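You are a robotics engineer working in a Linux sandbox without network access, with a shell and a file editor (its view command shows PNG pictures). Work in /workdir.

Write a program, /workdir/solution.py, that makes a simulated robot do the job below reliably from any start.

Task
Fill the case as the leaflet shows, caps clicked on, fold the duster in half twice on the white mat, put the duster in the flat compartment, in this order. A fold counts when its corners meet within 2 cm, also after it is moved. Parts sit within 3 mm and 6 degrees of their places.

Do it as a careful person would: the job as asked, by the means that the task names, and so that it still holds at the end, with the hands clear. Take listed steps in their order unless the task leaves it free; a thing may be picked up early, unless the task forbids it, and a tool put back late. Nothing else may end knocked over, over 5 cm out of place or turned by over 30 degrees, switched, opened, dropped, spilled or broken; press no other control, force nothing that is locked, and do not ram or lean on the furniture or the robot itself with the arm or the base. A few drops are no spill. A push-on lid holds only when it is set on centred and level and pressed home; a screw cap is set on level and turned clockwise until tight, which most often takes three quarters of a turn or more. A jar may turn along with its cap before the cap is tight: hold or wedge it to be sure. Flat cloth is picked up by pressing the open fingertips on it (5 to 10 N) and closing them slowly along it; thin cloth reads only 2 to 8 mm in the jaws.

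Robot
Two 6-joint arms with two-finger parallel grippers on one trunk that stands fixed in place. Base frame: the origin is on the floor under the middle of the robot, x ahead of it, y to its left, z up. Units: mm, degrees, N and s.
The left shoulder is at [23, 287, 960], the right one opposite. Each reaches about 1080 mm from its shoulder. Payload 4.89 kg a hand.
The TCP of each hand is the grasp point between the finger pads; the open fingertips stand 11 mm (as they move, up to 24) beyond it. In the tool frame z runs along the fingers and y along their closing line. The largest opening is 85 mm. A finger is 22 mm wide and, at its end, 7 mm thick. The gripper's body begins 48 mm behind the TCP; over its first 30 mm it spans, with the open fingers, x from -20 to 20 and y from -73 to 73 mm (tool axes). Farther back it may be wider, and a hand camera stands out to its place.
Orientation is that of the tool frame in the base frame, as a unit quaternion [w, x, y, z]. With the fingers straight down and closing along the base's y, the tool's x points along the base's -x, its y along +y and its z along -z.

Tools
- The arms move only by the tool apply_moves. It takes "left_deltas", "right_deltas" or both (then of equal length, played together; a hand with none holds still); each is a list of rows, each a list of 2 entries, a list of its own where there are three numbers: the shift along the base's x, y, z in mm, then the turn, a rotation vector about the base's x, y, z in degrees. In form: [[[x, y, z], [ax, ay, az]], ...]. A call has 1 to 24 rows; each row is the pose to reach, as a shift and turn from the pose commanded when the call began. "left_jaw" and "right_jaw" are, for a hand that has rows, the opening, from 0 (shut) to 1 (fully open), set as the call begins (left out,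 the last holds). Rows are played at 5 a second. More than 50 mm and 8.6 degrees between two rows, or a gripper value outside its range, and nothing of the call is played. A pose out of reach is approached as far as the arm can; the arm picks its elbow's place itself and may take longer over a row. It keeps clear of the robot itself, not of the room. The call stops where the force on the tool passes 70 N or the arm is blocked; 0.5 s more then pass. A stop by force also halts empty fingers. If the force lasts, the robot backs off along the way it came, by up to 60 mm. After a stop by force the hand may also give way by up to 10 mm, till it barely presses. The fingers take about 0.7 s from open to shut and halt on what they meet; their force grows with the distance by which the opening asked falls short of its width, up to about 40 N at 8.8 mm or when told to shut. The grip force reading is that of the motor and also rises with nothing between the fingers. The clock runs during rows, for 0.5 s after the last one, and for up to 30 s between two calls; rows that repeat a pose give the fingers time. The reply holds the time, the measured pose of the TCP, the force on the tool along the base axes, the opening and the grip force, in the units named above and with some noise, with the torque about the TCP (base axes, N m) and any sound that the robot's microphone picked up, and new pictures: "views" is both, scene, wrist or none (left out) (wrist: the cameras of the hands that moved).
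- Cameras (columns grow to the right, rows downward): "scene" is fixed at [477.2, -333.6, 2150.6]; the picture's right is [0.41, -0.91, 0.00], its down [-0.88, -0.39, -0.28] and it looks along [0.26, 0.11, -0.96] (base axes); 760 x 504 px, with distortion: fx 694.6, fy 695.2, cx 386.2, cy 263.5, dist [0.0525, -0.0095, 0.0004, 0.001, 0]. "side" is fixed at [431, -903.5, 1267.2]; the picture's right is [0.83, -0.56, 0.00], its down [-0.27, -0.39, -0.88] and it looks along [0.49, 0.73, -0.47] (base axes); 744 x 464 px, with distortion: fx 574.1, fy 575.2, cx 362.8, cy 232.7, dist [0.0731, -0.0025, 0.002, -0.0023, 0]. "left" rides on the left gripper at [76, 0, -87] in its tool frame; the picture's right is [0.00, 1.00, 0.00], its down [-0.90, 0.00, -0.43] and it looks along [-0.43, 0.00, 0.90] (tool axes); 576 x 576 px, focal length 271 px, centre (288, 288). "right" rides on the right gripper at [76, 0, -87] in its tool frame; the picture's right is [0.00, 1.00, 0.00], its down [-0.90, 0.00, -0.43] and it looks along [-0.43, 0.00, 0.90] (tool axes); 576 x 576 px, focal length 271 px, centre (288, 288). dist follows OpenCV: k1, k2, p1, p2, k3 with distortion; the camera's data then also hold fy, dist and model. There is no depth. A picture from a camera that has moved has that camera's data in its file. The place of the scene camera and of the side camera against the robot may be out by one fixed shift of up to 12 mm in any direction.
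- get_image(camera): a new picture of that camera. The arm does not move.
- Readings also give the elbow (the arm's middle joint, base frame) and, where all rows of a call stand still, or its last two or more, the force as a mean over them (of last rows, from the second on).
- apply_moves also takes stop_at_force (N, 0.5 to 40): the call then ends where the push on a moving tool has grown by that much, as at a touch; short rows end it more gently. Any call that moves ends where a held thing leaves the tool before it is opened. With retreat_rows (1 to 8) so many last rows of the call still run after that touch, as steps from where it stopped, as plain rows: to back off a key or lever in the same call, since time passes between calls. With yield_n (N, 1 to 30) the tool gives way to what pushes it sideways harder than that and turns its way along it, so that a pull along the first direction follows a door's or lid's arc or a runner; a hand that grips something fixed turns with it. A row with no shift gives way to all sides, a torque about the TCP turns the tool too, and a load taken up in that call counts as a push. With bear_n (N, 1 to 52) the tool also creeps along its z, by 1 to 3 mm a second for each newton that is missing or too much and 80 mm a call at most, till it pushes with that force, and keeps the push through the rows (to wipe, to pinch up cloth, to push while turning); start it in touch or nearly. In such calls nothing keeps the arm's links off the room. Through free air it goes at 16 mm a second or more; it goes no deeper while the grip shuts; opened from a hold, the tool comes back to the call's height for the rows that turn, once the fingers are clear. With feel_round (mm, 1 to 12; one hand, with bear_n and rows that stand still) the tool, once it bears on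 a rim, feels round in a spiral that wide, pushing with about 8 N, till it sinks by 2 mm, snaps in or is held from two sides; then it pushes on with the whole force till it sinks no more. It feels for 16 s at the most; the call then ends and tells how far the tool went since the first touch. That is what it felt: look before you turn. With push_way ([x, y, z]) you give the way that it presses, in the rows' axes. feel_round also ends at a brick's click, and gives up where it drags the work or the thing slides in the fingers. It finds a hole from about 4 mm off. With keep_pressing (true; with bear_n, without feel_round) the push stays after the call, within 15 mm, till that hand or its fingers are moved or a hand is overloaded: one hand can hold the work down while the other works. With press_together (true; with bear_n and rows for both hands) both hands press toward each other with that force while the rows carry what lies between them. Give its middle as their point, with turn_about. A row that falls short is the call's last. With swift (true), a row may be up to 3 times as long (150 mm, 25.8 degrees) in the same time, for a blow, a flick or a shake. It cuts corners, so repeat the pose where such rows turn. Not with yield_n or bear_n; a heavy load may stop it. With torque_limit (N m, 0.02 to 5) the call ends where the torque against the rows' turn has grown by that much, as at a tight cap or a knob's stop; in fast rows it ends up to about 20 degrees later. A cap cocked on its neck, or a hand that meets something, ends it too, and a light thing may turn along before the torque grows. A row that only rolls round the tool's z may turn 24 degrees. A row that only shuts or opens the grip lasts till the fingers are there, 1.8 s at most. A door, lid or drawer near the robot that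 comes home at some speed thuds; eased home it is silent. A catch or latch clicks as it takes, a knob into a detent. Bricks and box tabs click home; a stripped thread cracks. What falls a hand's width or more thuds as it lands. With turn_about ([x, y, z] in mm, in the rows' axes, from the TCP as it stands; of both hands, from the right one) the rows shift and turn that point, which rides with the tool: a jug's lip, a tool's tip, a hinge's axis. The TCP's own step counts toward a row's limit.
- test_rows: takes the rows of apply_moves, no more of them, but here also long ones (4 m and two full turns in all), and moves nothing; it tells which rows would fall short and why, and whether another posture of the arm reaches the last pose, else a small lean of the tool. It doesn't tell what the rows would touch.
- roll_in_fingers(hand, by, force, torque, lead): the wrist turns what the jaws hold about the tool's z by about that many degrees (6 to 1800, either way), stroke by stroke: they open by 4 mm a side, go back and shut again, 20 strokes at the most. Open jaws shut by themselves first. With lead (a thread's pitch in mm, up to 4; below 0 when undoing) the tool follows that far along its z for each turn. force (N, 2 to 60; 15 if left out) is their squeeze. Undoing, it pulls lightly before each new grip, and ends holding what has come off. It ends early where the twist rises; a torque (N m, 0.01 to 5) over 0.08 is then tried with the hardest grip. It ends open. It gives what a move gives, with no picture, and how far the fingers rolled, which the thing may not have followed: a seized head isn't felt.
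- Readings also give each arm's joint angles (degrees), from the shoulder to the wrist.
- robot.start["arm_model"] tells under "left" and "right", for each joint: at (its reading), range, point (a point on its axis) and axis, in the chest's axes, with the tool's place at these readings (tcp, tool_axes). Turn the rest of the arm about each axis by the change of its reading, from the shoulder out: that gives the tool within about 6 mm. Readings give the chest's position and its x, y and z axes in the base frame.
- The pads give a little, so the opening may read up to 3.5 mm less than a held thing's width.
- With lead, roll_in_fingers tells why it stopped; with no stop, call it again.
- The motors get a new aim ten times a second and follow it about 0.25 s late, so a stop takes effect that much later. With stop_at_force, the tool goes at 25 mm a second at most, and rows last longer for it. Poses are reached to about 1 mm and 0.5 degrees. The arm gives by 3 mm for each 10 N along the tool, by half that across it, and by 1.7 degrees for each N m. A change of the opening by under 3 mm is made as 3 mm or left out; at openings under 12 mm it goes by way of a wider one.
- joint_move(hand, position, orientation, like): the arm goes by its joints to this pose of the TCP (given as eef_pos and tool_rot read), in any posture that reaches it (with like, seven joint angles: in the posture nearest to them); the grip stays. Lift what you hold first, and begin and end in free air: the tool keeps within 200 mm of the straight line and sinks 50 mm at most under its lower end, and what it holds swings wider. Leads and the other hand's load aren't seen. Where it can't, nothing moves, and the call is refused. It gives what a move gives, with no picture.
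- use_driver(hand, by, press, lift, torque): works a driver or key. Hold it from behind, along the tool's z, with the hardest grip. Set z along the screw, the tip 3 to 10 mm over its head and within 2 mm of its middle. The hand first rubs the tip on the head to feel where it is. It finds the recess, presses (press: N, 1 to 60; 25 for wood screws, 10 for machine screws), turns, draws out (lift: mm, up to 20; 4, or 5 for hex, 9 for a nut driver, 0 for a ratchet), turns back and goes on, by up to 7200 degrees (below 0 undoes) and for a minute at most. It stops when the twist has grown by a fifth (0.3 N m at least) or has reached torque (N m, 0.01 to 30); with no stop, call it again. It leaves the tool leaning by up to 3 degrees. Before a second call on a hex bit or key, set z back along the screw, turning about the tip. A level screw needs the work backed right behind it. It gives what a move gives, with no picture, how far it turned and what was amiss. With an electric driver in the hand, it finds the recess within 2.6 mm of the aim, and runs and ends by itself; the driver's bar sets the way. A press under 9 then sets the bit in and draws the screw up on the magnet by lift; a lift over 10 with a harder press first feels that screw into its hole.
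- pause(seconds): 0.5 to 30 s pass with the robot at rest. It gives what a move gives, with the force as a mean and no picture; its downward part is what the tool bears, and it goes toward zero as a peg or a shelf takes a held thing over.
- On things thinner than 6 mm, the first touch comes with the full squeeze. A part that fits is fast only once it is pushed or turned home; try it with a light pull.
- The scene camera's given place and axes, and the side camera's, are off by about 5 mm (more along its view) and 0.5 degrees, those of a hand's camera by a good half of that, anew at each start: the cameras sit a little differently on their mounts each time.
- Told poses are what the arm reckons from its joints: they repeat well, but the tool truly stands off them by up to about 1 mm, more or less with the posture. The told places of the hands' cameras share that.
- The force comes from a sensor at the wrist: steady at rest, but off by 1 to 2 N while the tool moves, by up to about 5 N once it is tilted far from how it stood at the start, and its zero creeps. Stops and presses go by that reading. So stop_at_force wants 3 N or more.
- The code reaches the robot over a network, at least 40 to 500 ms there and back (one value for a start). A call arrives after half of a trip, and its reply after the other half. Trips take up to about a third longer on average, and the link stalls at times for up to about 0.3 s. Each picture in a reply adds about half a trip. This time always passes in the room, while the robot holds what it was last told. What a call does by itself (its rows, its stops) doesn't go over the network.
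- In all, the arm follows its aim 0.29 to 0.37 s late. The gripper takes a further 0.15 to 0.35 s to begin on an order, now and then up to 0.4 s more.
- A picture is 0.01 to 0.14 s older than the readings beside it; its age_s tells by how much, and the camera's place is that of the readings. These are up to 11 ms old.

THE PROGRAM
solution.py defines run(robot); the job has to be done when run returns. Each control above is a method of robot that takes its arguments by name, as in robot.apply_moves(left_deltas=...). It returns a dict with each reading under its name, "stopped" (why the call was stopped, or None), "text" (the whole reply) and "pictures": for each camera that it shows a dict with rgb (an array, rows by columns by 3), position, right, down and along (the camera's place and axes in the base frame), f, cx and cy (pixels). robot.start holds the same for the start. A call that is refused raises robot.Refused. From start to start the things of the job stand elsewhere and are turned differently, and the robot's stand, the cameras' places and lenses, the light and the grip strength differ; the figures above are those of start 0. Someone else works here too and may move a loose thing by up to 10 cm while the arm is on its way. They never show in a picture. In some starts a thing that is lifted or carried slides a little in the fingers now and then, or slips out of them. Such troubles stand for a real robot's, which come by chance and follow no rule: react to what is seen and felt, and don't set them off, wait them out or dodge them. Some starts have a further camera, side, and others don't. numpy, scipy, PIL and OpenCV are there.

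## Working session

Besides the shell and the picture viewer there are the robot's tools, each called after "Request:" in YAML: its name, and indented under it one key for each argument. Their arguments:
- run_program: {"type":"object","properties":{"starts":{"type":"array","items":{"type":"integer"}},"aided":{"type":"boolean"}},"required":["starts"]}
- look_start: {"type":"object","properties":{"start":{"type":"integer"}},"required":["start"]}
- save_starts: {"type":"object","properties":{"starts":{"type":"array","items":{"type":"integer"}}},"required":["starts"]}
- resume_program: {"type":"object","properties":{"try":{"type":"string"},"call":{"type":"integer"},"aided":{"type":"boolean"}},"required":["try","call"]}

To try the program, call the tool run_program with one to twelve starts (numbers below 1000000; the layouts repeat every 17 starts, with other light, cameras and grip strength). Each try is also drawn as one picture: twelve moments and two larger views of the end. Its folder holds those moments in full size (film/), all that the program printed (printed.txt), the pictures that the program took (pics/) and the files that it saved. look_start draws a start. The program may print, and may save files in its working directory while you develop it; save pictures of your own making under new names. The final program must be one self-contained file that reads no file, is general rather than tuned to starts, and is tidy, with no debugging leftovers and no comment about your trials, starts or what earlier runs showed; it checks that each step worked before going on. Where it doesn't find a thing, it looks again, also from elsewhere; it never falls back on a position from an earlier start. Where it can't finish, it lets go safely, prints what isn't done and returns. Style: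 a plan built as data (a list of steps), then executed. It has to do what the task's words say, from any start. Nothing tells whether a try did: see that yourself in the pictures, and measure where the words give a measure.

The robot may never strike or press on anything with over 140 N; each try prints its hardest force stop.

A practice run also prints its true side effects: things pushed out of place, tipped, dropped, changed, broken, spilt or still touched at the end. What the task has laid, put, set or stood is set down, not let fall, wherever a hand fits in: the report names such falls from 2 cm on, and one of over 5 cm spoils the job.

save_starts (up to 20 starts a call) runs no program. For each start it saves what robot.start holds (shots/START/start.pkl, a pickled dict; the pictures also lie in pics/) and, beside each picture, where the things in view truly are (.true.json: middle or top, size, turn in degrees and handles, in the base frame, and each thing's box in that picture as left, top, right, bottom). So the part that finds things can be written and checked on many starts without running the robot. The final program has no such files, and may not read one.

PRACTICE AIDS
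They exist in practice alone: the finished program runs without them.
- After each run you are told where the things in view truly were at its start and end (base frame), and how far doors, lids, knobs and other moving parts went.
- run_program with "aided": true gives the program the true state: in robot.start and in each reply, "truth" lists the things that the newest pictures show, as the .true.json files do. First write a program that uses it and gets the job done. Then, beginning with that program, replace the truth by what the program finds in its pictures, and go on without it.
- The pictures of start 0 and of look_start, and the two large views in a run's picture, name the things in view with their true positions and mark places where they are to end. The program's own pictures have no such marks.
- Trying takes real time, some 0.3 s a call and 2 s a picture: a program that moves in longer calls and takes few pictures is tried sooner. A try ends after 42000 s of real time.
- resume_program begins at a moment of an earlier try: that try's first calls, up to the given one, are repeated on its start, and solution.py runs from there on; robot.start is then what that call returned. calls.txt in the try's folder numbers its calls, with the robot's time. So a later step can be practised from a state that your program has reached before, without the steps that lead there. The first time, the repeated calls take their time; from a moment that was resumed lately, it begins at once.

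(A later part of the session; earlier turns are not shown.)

View /workdir/tmp/m.png

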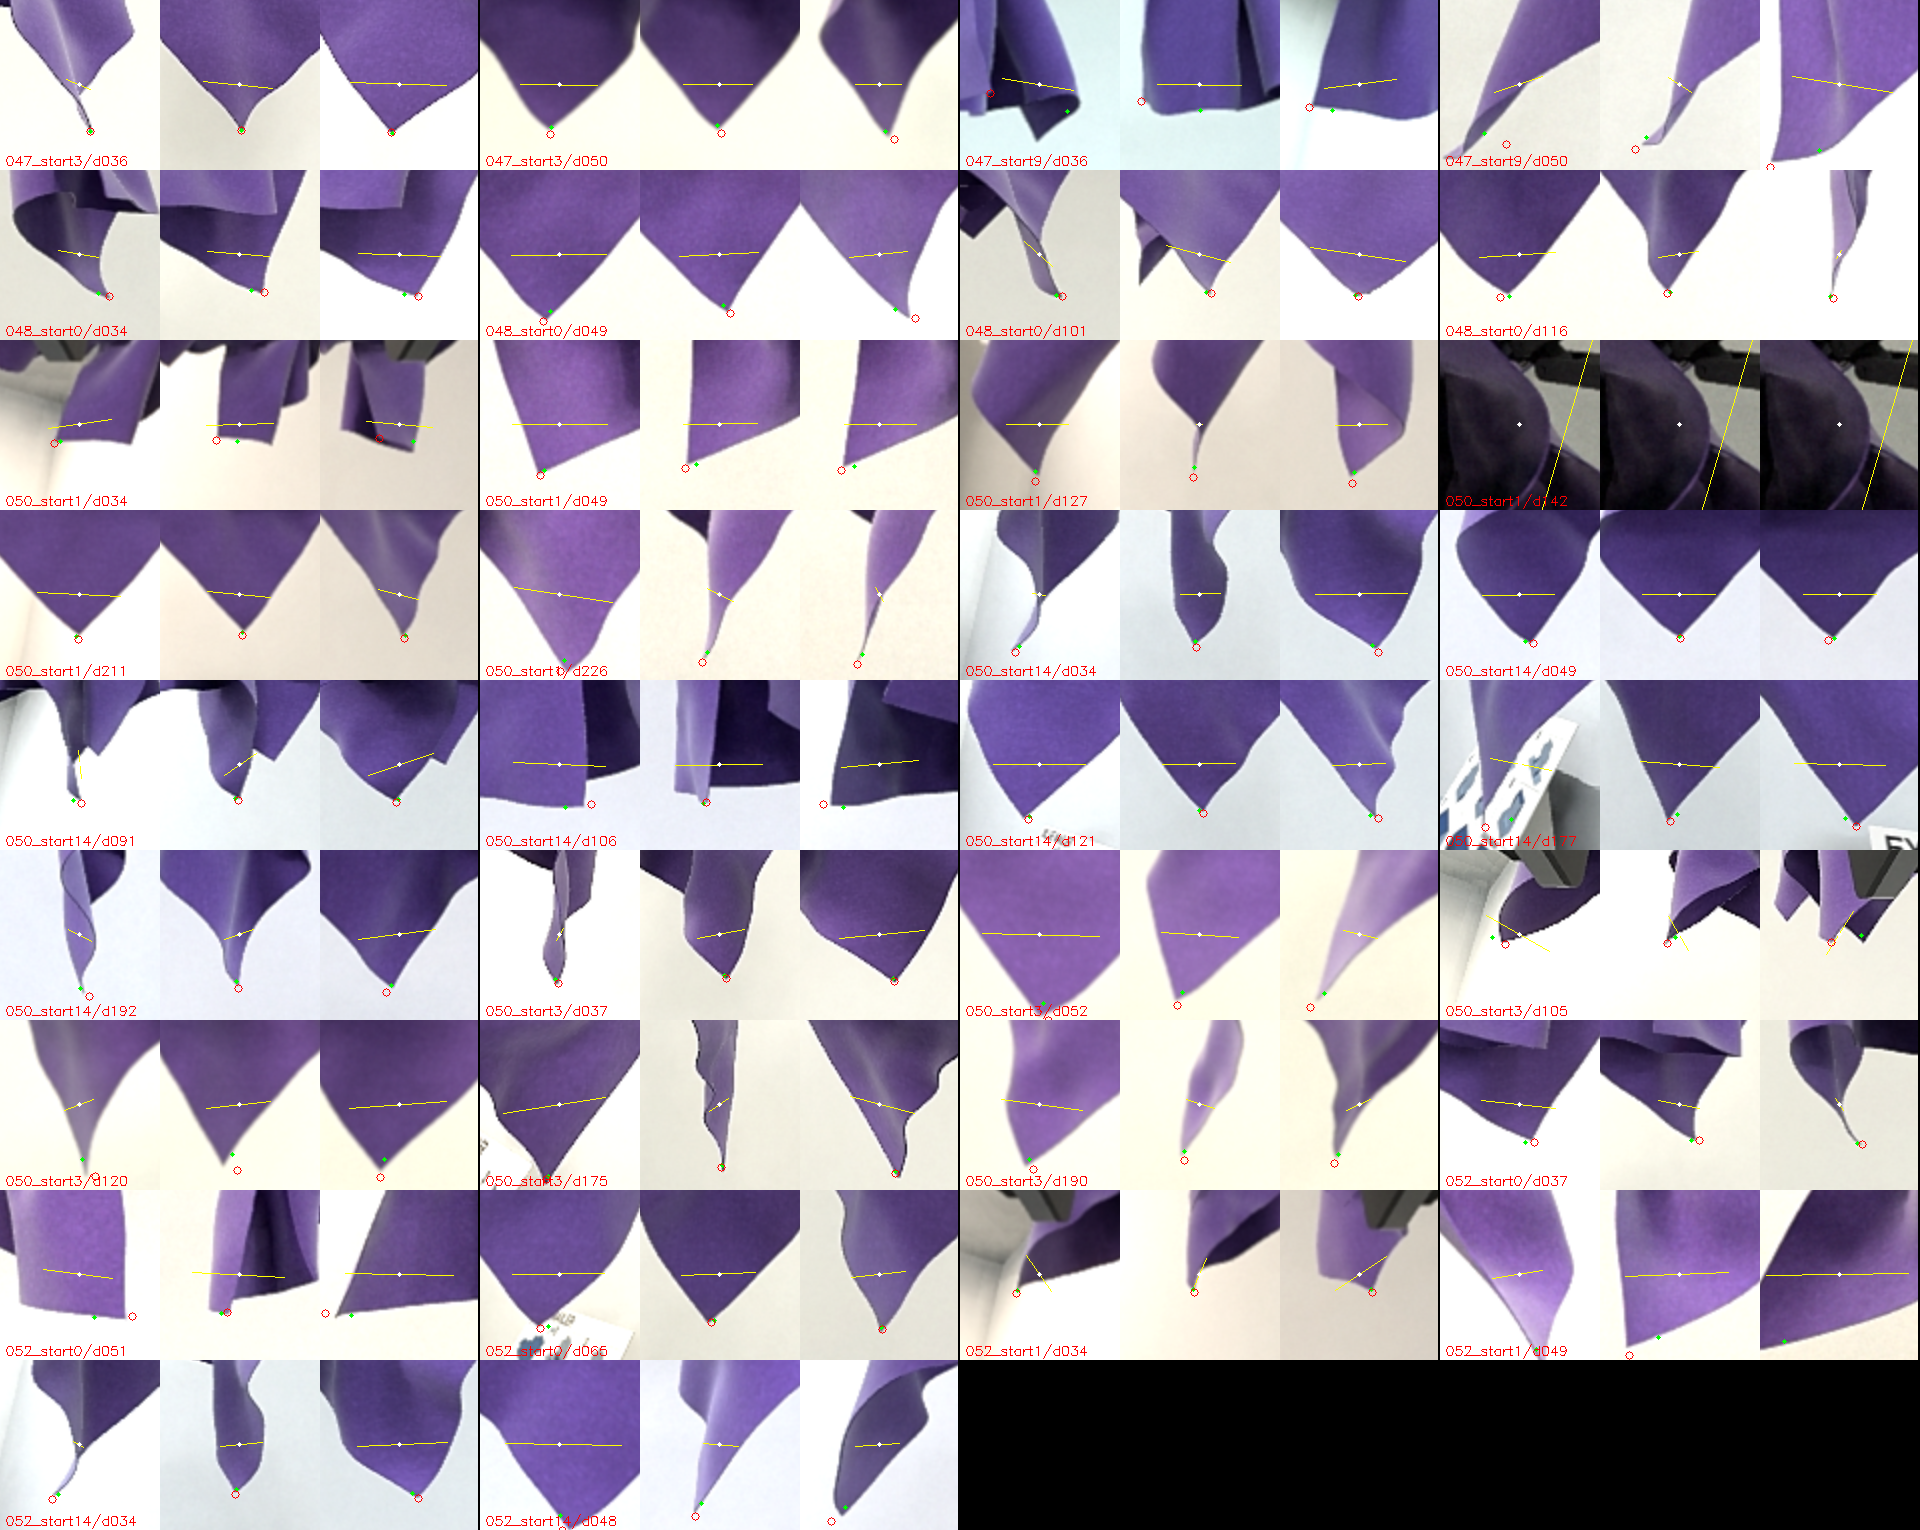

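```bash
cd /workdir && wc -l src/*.py exp/*.py && cat src/g_duster.py
```

```text
   133 src/a_base.py
   225 src/b_rig.py
    77 src/c_set.py
   170 src/d_vision.py
   334 src/e_bench.py
   136 src/f_outline.py
   441 src/g_duster.py
    36 src/z_plan.py
   124 exp/dev.py
    17 exp/e1.py
    17 exp/e2.py
    17 exp/e3.py
    14 exp/e4.py
    79 exp/lib0.py
    80 exp/lib1.py
    13 exp/lib2.py
   174 exp/old2_f_outline.py
   375 exp/old2_g_duster.py
   200 exp/old3_f_outline.py
   437 exp/old3_g_duster.py
   419 exp/old4_g_duster.py
   163 exp/old_f_outline.py
   347 exp/old_g_duster.py
    50 exp/x.py
    18 exp/x_air.py
    63 exp/x_case1.py
     9 exp/x_case2.py
     9 exp/x_cloth.py
    16 exp/x_crease.py
    48 exp/x_ear.py
    56 exp/x_flip.py
    53 exp/x_fold.py
    54 exp/x_fold1.py
    23 exp/x_mid.py
    18 exp/x_move.py
    37 exp/x_page.py
    38 exp/x_pinch.py
    24 exp/x_reach.py
    22 exp/x_rel.py
     6 exp/x_scoop.py
     4 exp/x_spread.py
    18 exp/x_tent.py
  4594 total


# ---------------------------------------------------------------- handling the duster

FLOOR = TABLE + 2  # top of the mat
SIDES = {LEFT: 1, RIGHT: -1}
OTHER = {LEFT: RIGHT, RIGHT: LEFT}
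PLY = 0.65  # thickness of one layer under a fingertip
LINE = 80.0  # bearing from the right hand to the left when they lay the duster out
LEDGE = CASE[1] / 2 - 5  # inner face of the case's wall that is next to the mat, in the case's axes
READY = (vec(640, -400, 1100), tool(20, 10))  # the right hand, far enough out to turn level without meeting the body
ROUNDS = 5
FLAT = 10


def tilt(way, angle):
    """The turn that swings the fingertips of an upright hand towards a direction."""
    return Rotation.from_rotvec(at(heading(bearing(way) - 90), 0) * angle, degrees=True)


@dataclass
class Grip:
    """How a hand stands on the cloth."""
    spot: np.ndarray  # between the open fingers
    inward: np.ndarray  # along the closing line, towards the bulk of the cloth
    upright: Rotation
    cost: float = 0.0
    rise: float = 0.0  # by how much the inner finger stands above the outer one

    def stance(self, gap, height=0.0, ahead=0.0):
        """The tool pose that has the fingertips at a height above the mat and `ahead` inwards of the spot."""
        rotation = tilt(self.inward, np.degrees(np.arctan(self.rise / (max(gap, 14) + 7)))) * self.upright
        width = rotation.apply(vec(1, 0, 0))
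        lowest = width * (-11 * np.clip(width[2] / 0.15, -1, 1))
        tips = at(self.spot + self.inward * ahead, FLOOR + height) - lowest
        return tips - rotation.apply(UP) * fingertips(gap), rotation


class Duster:
    """Spreads, folds and moves the duster. Creases stay in it, so its corners are never pinched."""

    def __init__(self, rig, bench):
        self.rig, self.bench = rig, bench
        self.mat = None
        self.outline = None  # as last seen with the hands clear
        self.holding = set()
        self.pitches = {}  # at which each hand took the corner that it holds

    # ---- looking

    def sight_mat(self, middle, distance, yaw):
        self.rig.travel({LEFT: self.rig.viewpoint(LEFT, at(middle, FLOOR), distance, yaw)}, LEVEL + 30, dwell=1)
        view = self.rig.view(LEFT)
        return view, mat_edges(view, middle)

    def locate_mat(self):
        """Find the mat, and by its edges how the left hand's camera sits."""
        rig = self.rig
        rig.travel({RIGHT: PARKED[RIGHT]}, LEVEL + 30)
        beside = self.bench.case.middle + (0, 300)
        guesses = [find_mat(rig.view("scene"), *WORKSPACE, 6), beside, beside + (0, 150), beside - (120, 0)]
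        for guess in (guess for guess in guesses if guess is not None):
            middle = find_mat(self.sight_mat(guess, 480, 0)[0], guess, 380, 3)
            if middle is None:
                continue
            sightings = [self.sight_mat(middle, *pose) for pose in ((400, -65), (330, 65), (390, 0))]
            if all(len(edges) > 15 for _, edges in sightings):
                mount, pose, misfit = fit_mount(sightings, mat_errors, [*middle, 0])
                if misfit < 2.5:
                    rig.mounts[LEFT], self.mat = mount, pose[:2]
                    return
        raise Trouble("the mat was not found")

    def look(self, target, distance, height=1):
        """Take the duster's outline from above a place, for edges that lie `height` above the mat."""
        rig, target = self.rig, at(target, FLOOR)
        goals = {LEFT: rig.viewpoint(LEFT, target, distance, 0), RIGHT: PARKED[RIGHT]}
        rig.travel({hand: goals[hand] for hand in HANDS if hand not in self.holding}, LEVEL, jaw=JAW_MAX, dwell=1)
        self.outline = Outline(Plan(rig.view(LEFT), target, 340, FLOOR + height))
        return self.outline

    # ---- holding

    def tips(self, hand):
        return self.rig.position(hand) + self.rig.rotation(hand).apply(UP) * TIP

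    def yaw(self, hand):
        return bearing(self.rig.rotation(hand).apply(vec(0, 1, 0))) - 90

    def holds(self, hands):
        return all(self.rig.gap(hand) > 0.45 for hand in hands)

    def plan_grip(self, hand, spot, inward, yaw, swings=(0,)):
        """The easiest way to close a hand along `inward` at a spot, turned to the side of `yaw`; or None."""
        arm, options = self.rig.arms[hand], []
        side = 90 * np.sign(wrap(yaw - bearing(inward)))
        for swing, lean in itertools.product(swings, range(-36, 37, 4)):
            grip = Grip(spot, heading(bearing(inward) + swing), tool(bearing(inward) + swing + side, lean))
            pose = grip.stance(50)
            if arm.slack(*pose) > 12 and abs(arm.twist(*pose)) < 166:
                room = self.bench.clearance(*pose, 56, spot)
                grip.cost = abs(swing) + abs(lean) + 10 * max(10 - room, 0)
                options += [grip] * (room > 2)
        return min(options, key=lambda grip: grip.cost, default=None)

    def bear(self, grips, gap, ahead=0.0, force=10, **options):
        """Set the jaws and slide the hands, while they press on the cloth."""
        paths = {}
        for hand, grip in grips.items():
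            position, rotation = grip.stance(gap, ahead=ahead)
            shortening = max(fingertips(self.rig.gap(hand)) - fingertips(gap), 0)
            paths[hand] = [(at(position, self.rig.position(hand)[2] - shortening), rotation)]
        self.rig.move(paths, jaw=gap, bear_n=force, push_way=DOWN, **options)

    def load(self, hand, inward):
        """The moment about the fingertips that tips the hand along a direction, and the force that it bears."""
        force = self.rig.force(hand)
        moment = 1000 * np.array(self.rig.reading[hand + "_torque"]) - np.cross(
            self.tips(hand) - self.rig.position(hand), force)
        return vec(moment @ at(heading(bearing(inward) + 90), 0), force[2])

    def set_down(self, grips, opening):
        """Press the open fingertips on the cloth, and tip each hand until both its fingers bear alike."""
        if self.rig.travel({hand: grip.stance(opening, 40) for hand, grip in grips.items()}, LEVEL - 30, jaw=opening):
            return False
        self.rig.move({hand: [grip.stance(opening, grip.rise + 5)] for hand, grip in grips.items()}, step=22, dwell=2)
        idle = {hand: self.load(hand, grip.inward) for hand, grip in grips.items()}
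        for _ in range(5):
            self.bear(grips, opening, dwell=2)
            loads = {hand: self.load(hand, grip.inward) - idle[hand] for hand, grip in grips.items()}
            outer = {hand: np.clip(moment / max(force, 1) / (opening / 2 + 3.5), -1, 1)
                     for hand, (moment, force) in loads.items()}
            for hand, grip in grips.items():
                grip.rise -= 0.6 * outer[hand]
            if max(map(abs, outer.values())) < 0.6:
                break
        self.holding.update(grips)
        return True

    def pinch(self, grips, opening, inwards=0.0):
        """Pinch up a pleat of the top layer with each hand; returns whether all hold one.

        With `inwards` at 1 only the outer finger travels, at 0 both do.
        """
        if not self.set_down(grips, opening):
            return False
        for share, force, dwell in ((0.75, 10, 1), (0.5, 10, 1), (0.27, 10, 1), (0, 6, 4)):
            self.bear(grips, share * opening, inwards * (1 - share) * opening / 2, force, dwell=dwell)
        return self.holds(grips)

    def carry(self, paths, held=None, **options):
        """Move the fingertips along paths of (point, rotation); returns whether the cloth stayed in."""
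        poses = {hand: [] for hand in paths}
        for hand, path in paths.items():
            for point, rotation in path:
                rotation = self.rig.arms[hand].eased(point - rotation.apply(UP) * TIP, rotation, 30)
                poses[hand].append((point - rotation.apply(UP) * TIP, rotation))
        self.rig.move(poses, **options)
        return self.holds(held or paths)

    def let_go(self, hands=HANDS, opening=24):
        hands = [hand for hand in hands if hand in self.holding]
        if hands:
            self.rig.stay(hands, jaw=opening, dwell=2)
            self.rig.shift(hands, UP * 60, step=30)
            self.holding.difference_update(hands)

    def put_down(self):
        """Let go, after lowering onto the mat whatever still hangs from a hand."""
        for hand in sorted(self.holding, key=lambda hand: (self.holds([hand]), -self.tips(hand)[2])):
            if self.holding == {hand} and self.holds([hand]) and self.tips(hand)[2] > FLOOR + 60:
                rotation, other = tool(self.rig.arms[hand].radial(self.mat)), OTHER[hand]
                self.rig.travel({other: PARKED[other]}, LEVEL + 100)
                self.carry({hand: [(at(self.mat + (-70, -60), FLOOR + 380), rotation),
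                                   (at(self.mat + (0, 40), FLOOR + 30), rotation)]})
            self.let_go([hand], 50)

    # ---- spreading

    def hanger(self):
        """Where both hands can hold the duster up, as nearly above the mat as they reach."""
        place, base = np.clip(self.mat - (70, 0), (640, 130), (760, 165)), self.rig.arms[RIGHT].base[:2]
        while norm(place - base) > 875:
            place = place + heading(-125) * 5
        return at(place, FLOOR + min(780 + 885 - norm(place - base), 820))

    def ahead(self):
        return np.mean([arm.radial(self.hanger()) for arm in self.rig.arms.values()])

    def aloft(self, hand, yaw, pitch):
        """A hand that points at the hanger, by `yaw` from its own side and by `pitch` from below."""
        return tool(self.ahead() - SIDES[hand] * yaw, 90 + pitch)

    def wheeled(self, hand, phase):
        """How a hand stands once it has gone up its side of the wheel by `phase`.

        A corner is never turned quite downwards: the duster then droops like a tent, and does not twist.
        """
        if hand not in self.pitches:
            return self.aloft(hand, 22, np.interp(phase, (0, 180), (36, -10)))
        roll = Rotation.from_rotvec(at(heading(self.ahead()), 0) * SIDES[hand] * min(phase, 130), degrees=True)
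        return roll * self.aloft(hand, np.interp(phase, (0, 90), (15, 0)), self.pitches[hand])

    def pluck(self, outline):
        """Take the heap by its top with the left hand, and hang it up."""
        rig, arm = self.rig, self.rig.arms[LEFT]
        places = outline.middle + np.mgrid[-120:121:6, -120:121:6].reshape(2, -1).T
        across = heading(bearing(fit_line(outline.points)[1]) + 90)
        grips = (self.plan_grip(LEFT, spot, across, arm.radial(spot), (0, 30, -30, 90))
                 for spot in sorted(places, key=outline.depth)[:-200:-5])
        grip = next(filter(None, grips), None)
        if grip is None:
            raise Trouble("the duster lies where no hand fits in")
        self.holding.add(LEFT)
        self.pitches.clear()
        for height in (25, 16, 7) * (outline.cover < 0.4):
            rig.travel({LEFT: grip.stance(0, 80)}, LEVEL - 30, jaw=56)
            rig.go(LEFT, *grip.stance(0, height), step=20, dwell=1)
            rig.stay([LEFT], jaw=0, dwell=2)
            if rig.gap(LEFT) > 1.1:
                break
        else:
            self.pinch({LEFT: grip}, 56)
        if not (self.holds([LEFT]) and self.carry({LEFT: [(at(grip.spot, FLOOR + 330), grip.upright)]})):
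            return False
        return self.carry({LEFT: [(self.hanger() - UP * 60, self.wheeled(LEFT, 180))], RIGHT: [READY]}, held=[LEFT])

    def inspect(self, hand):
        """Look from three sides at what hangs from the other hand, once it has come to rest."""
        rig, top, views = self.rig, self.tips(OTHER[hand]), []
        for sight in (64, 27, -10):
            rotation = self.aloft(hand, 18 + sight / 3, 0)
            eye = top - at(heading(self.ahead() - SIDES[hand] * sight) * 260, min(310, top[2] - FLOOR - 450))
            rig.go(hand, eye - rotation.apply(CAMERA), rotation, jaw=JAW_MAX, dwell=1)
            if not views:
                rig.call("pause", seconds=5)
            views.append(rig.view(hand))
        return Dangle(views, top)

    def catch(self, hand, dangle):
        """Take the hanging duster's lowest corner by its faces, from below."""
        rig = self.rig
        arm, wanted = rig.arms[hand], wrap(SIDES[hand] * (self.ahead() - dangle.bearing), 180)
        period = 360 if OTHER[hand] in self.pitches else 180

        def cost(angles):
            rotation = self.aloft(hand, *angles)
            poses = [(dangle.hold - at(rotation.apply(UP) * back, 15), rotation) for back in (12, 150)]
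            strain = sum(max(20 - arm.slack(*pose), 0) + max(arm.skew(*pose) - 55, 0) + max(arm.bend(*pose) - 268, 0)
                         for pose in poses)
            return abs(wrap(angles[0] - wanted, period)) - 1.5 * angles[1] + 5 * strain

        yaw, self.pitches[hand] = min(itertools.product(range(-20, 71, 5), range(16, 37, 4)), key=cost)
        rotation = self.aloft(hand, yaw, self.pitches[hand])
        along = rotation.apply(UP)
        position = dangle.hold - along * 12
        rig.move({hand: [(position - at(unit(along[:2]) * back, below), rotation)
                         for back, below in ((125, 20), (65, 25))]}, jaw=70)
        rig.go(hand, position, rotation, step=24, dwell=1)
        for opening, dwell in ((25, 1), (0, 3)):
            rig.stay([hand], jaw=opening, dwell=dwell)
        self.holding.add(hand)
        return self.holds([hand])

    def wheel(self, lower, last, span):
        """Turn the hands round each other, with the duster between them; at 90 degrees they are level."""
        paths = {hand: [] for hand in HANDS}
        for hand, angle in itertools.product(HANDS, range(30, last + 1, 15)):
            phase = angle if hand == lower else 180 - angle
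            down, aside = heading(phase) * span / 2
            paths[hand].append((self.hanger() + at(heading(self.ahead() + 90 * SIDES[hand]) * aside, -down - span / 2),
                                self.wheeled(hand, phase)))
        return self.carry(paths)

    def tauten(self):
        """Draw the hands apart until the cloth between them pulls; returns whether it does."""
        rig, way = self.rig, unit(self.tips(LEFT) - self.tips(RIGHT))
        taut = rig.move({hand: [(rig.position(hand) + way * side * 24, None)] for hand, side in SIDES.items()},
                        step=1.5, stop_at_force=3)
        rig.move({hand: [(rig.position(hand) - way * side * 3, None)] for hand, side in SIDES.items()})
        return self.holds(HANDS)

    def hang_by_diagonal(self):
        """Pass the duster from hand to hand by its lowest end, until two opposite corners are held."""
        hand = RIGHT
        for _ in range(6):
            dangle = self.inspect(hand)
            if dangle.hold is None or not self.holds([OTHER[hand]]):
                break
            if self.catch(hand, dangle):
                span = norm(self.tips(LEFT) - self.tips(RIGHT)) - 8
                if len(self.pitches) == 2 and span > 1.08 * SIDE:
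                    return self.wheel(hand, 90, span) and self.tauten()
                if not self.wheel(hand, 165, span - 6):
                    break
                hand = OTHER[hand]
            self.rig.stay([hand], jaw=60, dwell=2)
            self.rig.shift([hand], at(self.rig.rotation(hand).apply(UP) * -130, -10))
            self.holding.discard(hand)
        return False

    def lay_triangle(self):
        """Lay the duster down from its diagonal, with both free corners towards the robot."""
        span, room = norm(self.tips(LEFT) - self.tips(RIGHT)), ramp(self.mat[0], 480, 760)

        def follow(stations, **options):
            return self.carry({hand: [(at(self.mat + (ahead, 55 + side * span / 2), FLOOR + height),
                                       turn("y", -pitch * room) * tool(-90 * side, lean))
                                      for ahead, height, pitch, lean in stations]
                               for hand, side in SIDES.items()}, **options)

        back = max(-180, 280 - self.mat[0])
        return (follow([(back, 330, 45, 24), (back, 205, 30, 24)], dwell=3)
                and follow([(back + 20, 175, 25, 24), (0, 26, 0, 10), (20, 18, 0, 10)], step=30))

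    def stroke(self, start, end, force=5):
        """Draw the top layer along with the left hand's shut fingertips."""
        rig, arm = self.rig, self.rig.arms[LEFT]
        for lean in sorted(range(-36, 37, 4), key=abs):
            grips = [Grip(spot, heading(arm.radial(start) + 90), tool(arm.radial(start), lean)) for spot in (start, end)]
            if all(arm.slack(*grip.stance(0)) > 12 for grip in grips):
                break
        rig.travel({LEFT: grips[0].stance(0, 30)}, LEVEL - 30, jaw=0)
        rig.go(LEFT, *grips[0].stance(0, 4), step=20, dwell=1)
        self.bear({LEFT: grips[0]}, 0, force=force, dwell=3)
        self.bear({LEFT: grips[1]}, 0, force=force, step=16, dwell=1)
        rig.shift([LEFT], UP * 70, step=25)

    def unroll(self):
        """Push the flap that lies on top outwards, so that its fold rolls away, until it falls open."""
        self.let_go(opening=30)
        least = 0.48
        for margin in (12, 18, 24, None):
            outline = self.look(self.mat + (10, 50), 430)
            corner, fold = outline.ear()
            depth, way = norm(corner - fold), unit(corner - fold)
            if not margin or depth < EAR or outline.cover < least or not outline.whole:
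                break
            inside, short = (depth - 85, 40) if depth > 150 else (depth - 15 - margin, 28)
            self.stroke(fold - way * inside, fold + way * (inside - 2 * short))
            least = outline.cover + 0.02

    def spread(self):
        """Work the duster flat on the mat."""
        self.look(self.mat + (-15, 0), 400)
        for count in range(ROUNDS + 1):
            if not self.outline.whole:
                self.look(self.outline.middle, 460)
            if self.outline.flat(FLAT + 2 * count):
                return
            if count == ROUNDS:
                raise Trouble("the duster could not be spread out")
            if self.pluck(self.outline) and self.hang_by_diagonal() and self.lay_triangle():
                self.unroll()
            else:
                self.put_down()
                self.look(self.mat + (-15, 0), 400)

    # ---- folding

    def lay_halves(self, end, line, span, raised):
        """Lay the halves that hang from both hands down towards the robot, the right hand staying `raised`."""
        def follow(stations, **options):
            return self.carry({hand: [(at(end + heading(line - 90) * ahead + heading(line) * (side * span / 2 - right),
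                                          FLOOR + height + raised * (side < 0)), tool(line + 90 + 90 * side))
                                      for ahead, right, height in stations] for hand, side in SIDES.items()}, **options)

        lift = {hand: [(at(self.tips(hand), FLOOR + 165), tool(self.yaw(hand)))] for hand in HANDS}
        return (self.carry(lift, step=30) and follow([(150, 10, 165)], step=30)
                and follow([(157, 10, 134)], step=20, dwell=3)
                and follow([(120, 10, 108), (24, 10, 12), (0, 0, 6)], step=22))

    def halve(self):
        """Lift the duster by its middle line, so that the halves hang together, and lay them on the mat.

        They are then shifted until one end stands out over the case's wall, where a finger gets under it.
        """
        a, b, c, d = min((np.roll(self.outline.corners(), k, 0) for k in range(4)),
                         key=lambda q: abs(wrap(bearing(q[2] + q[3] - q[0] - q[1]) - LINE)))
        spine, inward = (c + d - a - b) / 2, unit(b + c - a - d)
        span, case = norm(spine) - 40, self.bench.case
        grips = {hand: self.plan_grip(hand, (a + b + c + d) / 4 + unit(spine) * side * span / 2, inward,
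                                      bearing(-side * spine)) for hand, side in SIDES.items()}
        end = case.place((-135, LEDGE - 23 + norm(spine) / 2))
        if None not in grips.values() and self.pinch(grips, 44):
            if self.lay_halves(vec(max(end[0], self.mat[0] - 140), self.mat[1] - 25), 90, span - 2, 0):
                self.lay_halves(end, case.yaw + 90, span - 3, WALL - FLOOR)
        self.let_go()
        return self.look(case.place((-85, LEDGE + 70)), 300, 4).misfit(SIDE, SIDE / 2 - 2) < 15

    def quarter(self):
        """Take the end that stands out over the wall by its faces, and fold it over onto the other end."""
        rig, eye, height = self.rig, self.outline.plan.view.position, WALL + 3
        a, b, c, d = self.outline.corners()
        a, b = (eye[:2] + (corner - eye[:2]) * (eye[2] - height) / (eye[2] - FLOOR - 4) for corner in (a, b))
        first, last = heading(bearing(b - a) + 90), heading(bearing(c - d) + 90)
        rim, gap = at(b + (a - b) * 0.45, height), 46
        for lean in range(0, 40, 2):
            rotation, depth = tilt(first, 40) * tool(bearing(first) - 90, lean), 19 - lean / 6
            along, across = rotation.apply(UP), rotation.apply(vec(0, 1, 0))
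            position = rim + across * gap / 2 + tilt(first, 40).apply(-UP) * depth - along * fingertips(gap)
            if rig.arms[LEFT].slack(position - at(first * 22, 0), rotation) > 12:
                break
        outside = position - at(first * 22, 0)
        rig.travel({LEFT: (outside + UP * 30, rotation)}, LEVEL - 30, jaw=gap)
        rig.go(LEFT, outside, rotation, stop_at_force=8)
        rig.move({LEFT: [(position, rotation), (position + UP * 12, rotation)]}, step=8)
        for opening, dwell in ((28, 1), (12, 1), (0, 3)):
            rig.stay([LEFT], jaw=opening, dwell=dwell)
        self.holding.add(LEFT)
        if self.holds([LEFT]):
            start, end = self.tips(LEFT)[:2], c + (d - c) * 0.45 - last * depth
            swing = wrap(bearing(last) - bearing(first))
            arc = ((0.08, 58, 28), (0.25, 84, 8), (0.48, 96, -12), (0.72, 80, -32), (0.91, 44, -45), (1, 11, -45))
            self.carry({LEFT: [(at(start + (end - start) * f, FLOOR + z),
                                tilt(heading(bearing(first) + swing * f), angle)
                                * tool(bearing(first) - 90 + swing * f, lean * max(1 - 1.4 * f, 0)))
                               for f, z, angle in arc]}, step=28, dwell=1)
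            rig.shift([LEFT], rig.rotation(LEFT).apply(vec(0, -10, 0)), jaw=20, dwell=2)
            rig.shift([LEFT], at(last * 36, 8), step=12)
        self.let_go()
        return self.look((c + d) / 2 - last * 60, 240, 4).misfit(SIDE / 2, SIDE / 2) < 15

    def stow(self):
        """Draw the folded duster by its second fold into the compartment."""
        a, b, c, d = self.outline.corners()
        inward, opening, case = heading(bearing(b - a) + 90), 44, self.bench.case
        grip = self.plan_grip(LEFT, (a + b) / 2 + inward * (20 - opening / 2), inward, bearing(inward) - 90)
        home, way = case.place(COMPARTMENT), heading(case.yaw - 90)
        if grip:
            grip.rise = 4 * PLY
        if grip and self.set_down({LEFT: grip}, opening):
            grip.rise -= 0.3
            for gap in (36, 28, 20, 12, 0):
                self.bear({LEFT: grip}, gap, (opening - gap) / 2, dwell=1 if gap else 3)
            if self.holds([LEFT]):
                self.carry({LEFT: [(at(self.tips(LEFT)[:2] - inward * 10, FLOOR + 15), grip.upright)]}, step=10, dwell=2)
                self.carry({LEFT: [(at(home + way * ahead, z), tool(case.yaw))
                                   for ahead, z in ((-150, FLOOR + 45), (5, FLOOR + 45), (56, BED + 10))]}, step=20)
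        self.let_go(opening=14)
        return self.look(home, 240, 7).misfit(SIDE / 2, SIDE / 2) < 18
```

```bash
cd /workdir && cat src/f_outline.py
```

```text
# ---------------------------------------------------------------- the duster's outline

SIDE = 270.0  # side of the duster
EAR = 70.0  # a corner that is turned over by less than this falls open when the duster is lifted


def purple_mask(rgb, seen, least):
    """Where a picture is more purple than `least`, after white balance."""
    rgb = cv2.GaussianBlur(rgb.astype(np.float32), (0, 0), 0.8)
    grey = rgb.min(-1)
    white = np.median(rgb[seen & (grey >= np.percentile(grey[seen], 90))], axis=0)
    r, g, b = np.moveaxis(rgb * (200 / np.maximum(white, 1)), -1, 0)
    mask = ((r + b) / 2 - g > least * (g + 25)) & (r > 0.97 * g) & (b > (1 + least / 2) * g) & (r < 1.25 * b)
    return cv2.morphologyEx((mask & seen).astype(np.uint8), cv2.MORPH_CLOSE, np.ones((3, 3)))


def fit_line(points):
    """A point on the line through the points, and its direction from the first to the last."""
    middle = points.mean(0)
    along = np.linalg.svd(points - middle, full_matrices=False)[2][0]
    return middle, along * np.sign(along @ (points[-1] - points[0]))


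def meet(first, second):
    return first[0] + first[1] * cross2(second[0] - first[0], second[1]) / (cross2(first[1], second[1]) + 1e-9)


class Outline:
    """The duster's silhouette on the table, counter-clockwise in steps of 1 mm."""

    def __init__(self, plan):
        self.plan = plan
        contours, _ = cv2.findContours(purple_mask(plan.rgb, plan.seen, 0.16), cv2.RETR_EXTERNAL, cv2.CHAIN_APPROX_NONE)
        largest = max(contours, key=cv2.contourArea, default=None)
        if largest is None or cv2.contourArea(largest) * plan.scale ** 2 < 2500:
            raise Trouble("the duster is not in view")
        hidden = cv2.dilate((~plan.seen).astype(np.uint8), np.ones((7, 7)))
        self.whole = not hidden[largest[:, 0, 1], largest[:, 0, 0]].any()
        points = plan.place(largest[:, 0])
        if cross2(points, np.roll(points, -1, 0)).sum() < 0:
            points = points[::-1]
        points = np.mean([np.roll(points, k, 0) for k in (-2, -1, 0, 1, 2)], axis=0)
        loop = np.vstack([points, points[:1]])
        run = np.concatenate([[0], np.cumsum(np.linalg.norm(np.diff(loop, axis=0), axis=1))])
        self.points = np.column_stack([np.interp(np.arange(0, run[-1]), run, loop[:, k]) for k in (0, 1)])
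        moments = cv2.moments(self.points.astype(np.float32))
        self.cover = moments["m00"] / SIDE ** 2
        self.middle = vec(moments["m10"], moments["m01"]) / moments["m00"]

    def point(self, index):
        return self.points[index % len(self.points)]

    def depth(self, place):
        """How far inside the outline a place lies."""
        return cv2.pointPolygonTest(self.points.astype(np.float32), tuple(map(float, place)), True)

    def nearest(self, place):
        return int(np.linalg.norm(self.points - place, axis=1).argmin())

    def box(self):
        """The corners of the smallest enclosing oblong that is nearly square, counter-clockwise."""
        frames = [np.array([heading(angle), heading(angle + 90)]) for angle in np.arange(0, 90, 0.5)]
        frame = min(frames, key=lambda frame: np.sum(np.ptp(self.points @ frame.T, axis=0) ** 4))
        local = self.points @ frame.T
        return [np.where(far, local.max(0), local.min(0)) @ frame for far in ((0, 0), (1, 0), (1, 1), (0, 1))]

    def ear(self):
        """The corner of the enclosing square that is missing most, and the place on the fold that cuts it off."""
        corner = min(self.box(), key=self.depth)
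        return corner, self.point(self.nearest(corner) + np.arange(-12, 13)).mean(0)

    def corners(self):
        """The corners of the four-sided shape that fits the outline, counter-clockwise from the near right."""
        box = cv2.boxPoints(cv2.minAreaRect(self.points.astype(np.float32))).astype(float)
        box = np.array(sorted(box, key=lambda corner: bearing(corner - self.middle)))
        sides = []
        for first, last in zip(box, np.roll(box, -1, 0)):
            side = first, unit(last - first)
            between = np.abs((self.points - (first + last) / 2) @ side[1]) < 0.42 * norm(last - first)
            for band in (18, 9, 5):
                near = between & (np.abs(cross2(self.points - side[0], side[1])) < band)
                side = fit_line(self.points[near]) if near.sum() > 30 else side
            sides.append(side)
        return np.array([meet(sides[i - 1], sides[i]) for i in range(4)])

    def flat(self, tolerance):
        """Whether the duster lies spread out, but for an ear at its far corner."""
        return self.misfit(SIDE - 4, SIDE - 4, EAR) < tolerance

    def misfit(self, length, width, ear=0.0):
        """By how many millimetres the outline misses an oblong of this size, at its worst."""
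        corners = self.corners()
        sides = np.linalg.norm(corners - np.roll(corners, 1, 0), axis=1)
        sizes = min(np.abs(sides - np.roll([length, width] * 2, k)).max() for k in (0, 1))
        gaps = [abs(self.depth(corner)) for corner in sorted(corners, key=lambda corner: -corner[0])]
        ear = min(ear, gaps[0])
        gaps[0] -= ear
        lacking = (length * width - ear ** 2 - self.cover * SIDE ** 2) / (length + width)
        return max(sizes, *gaps, lacking, 99 * (not self.whole))


def silhouette(view):
    """The duster in a picture, with the thin line that it makes where it is seen edge-on."""
    mask, grey = purple_mask(view.rgb, view.free > 0, 0.08), view.rgb.min(-1)
    thin = cv2.morphologyEx(grey, cv2.MORPH_BLACKHAT, np.ones((7, 7))) > 0.12 * grey + 8
    return mask | (thin & cv2.dilate(cv2.erode(mask, np.ones((3, 3))), np.ones((61, 61))) & view.free)


class Dangle:
    """The lowest end of the hanging duster, carved out of space by pictures from several sides."""

    def __init__(self, views, top):
        points = top + np.mgrid[-130:131:2.5, -130:131:2.5, -410:-90:2.5].reshape(3, -1).T
        masks = [cv2.dilate(silhouette(view), np.ones((7, 7))) for view in views]
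        for view, mask in zip(views, masks):
            column, row = np.clip(view.project(points).round().astype(int), 0, len(mask) - 1).T
            points = points[mask[row, column] > 0]
        self.hold = None
        if len(points) < 200:
            return
        end = points[points[:, 2] < np.sort(points[:, 2])[3] + 4].mean(0)
        shell = points[np.abs(np.linalg.norm(points - end, axis=1) - 28) < 6]
        self.hold, self.offset = end + unit(shell.mean(0) - end) * 19, end - top
        sights = np.array([bearing(self.hold - view.position) for view in views])
        widths = []
        for view, mask, sight in zip(views, masks, sights):
            line = self.hold + np.arange(-40, 41)[:, None] * at(heading(sight + 90), 0)
            inside = view.sample(view.project(line), mask) > 0
            widths.append(inside[40:].cumprod().sum() + inside[39::-1].cumprod().sum() - 8)
        bearings = np.arange(-90, 90, 5)
        shares = np.abs(np.sin(np.radians(bearings[:, None] - sights)))
        sizes = np.clip(shares @ widths / (shares ** 2).sum(1), 25, 60)
        self.bearing = bearings[((shares * sizes[:, None] - widths) ** 2).sum(1).argmin()]  # of the end's face
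        self.widths = np.array(widths)
```

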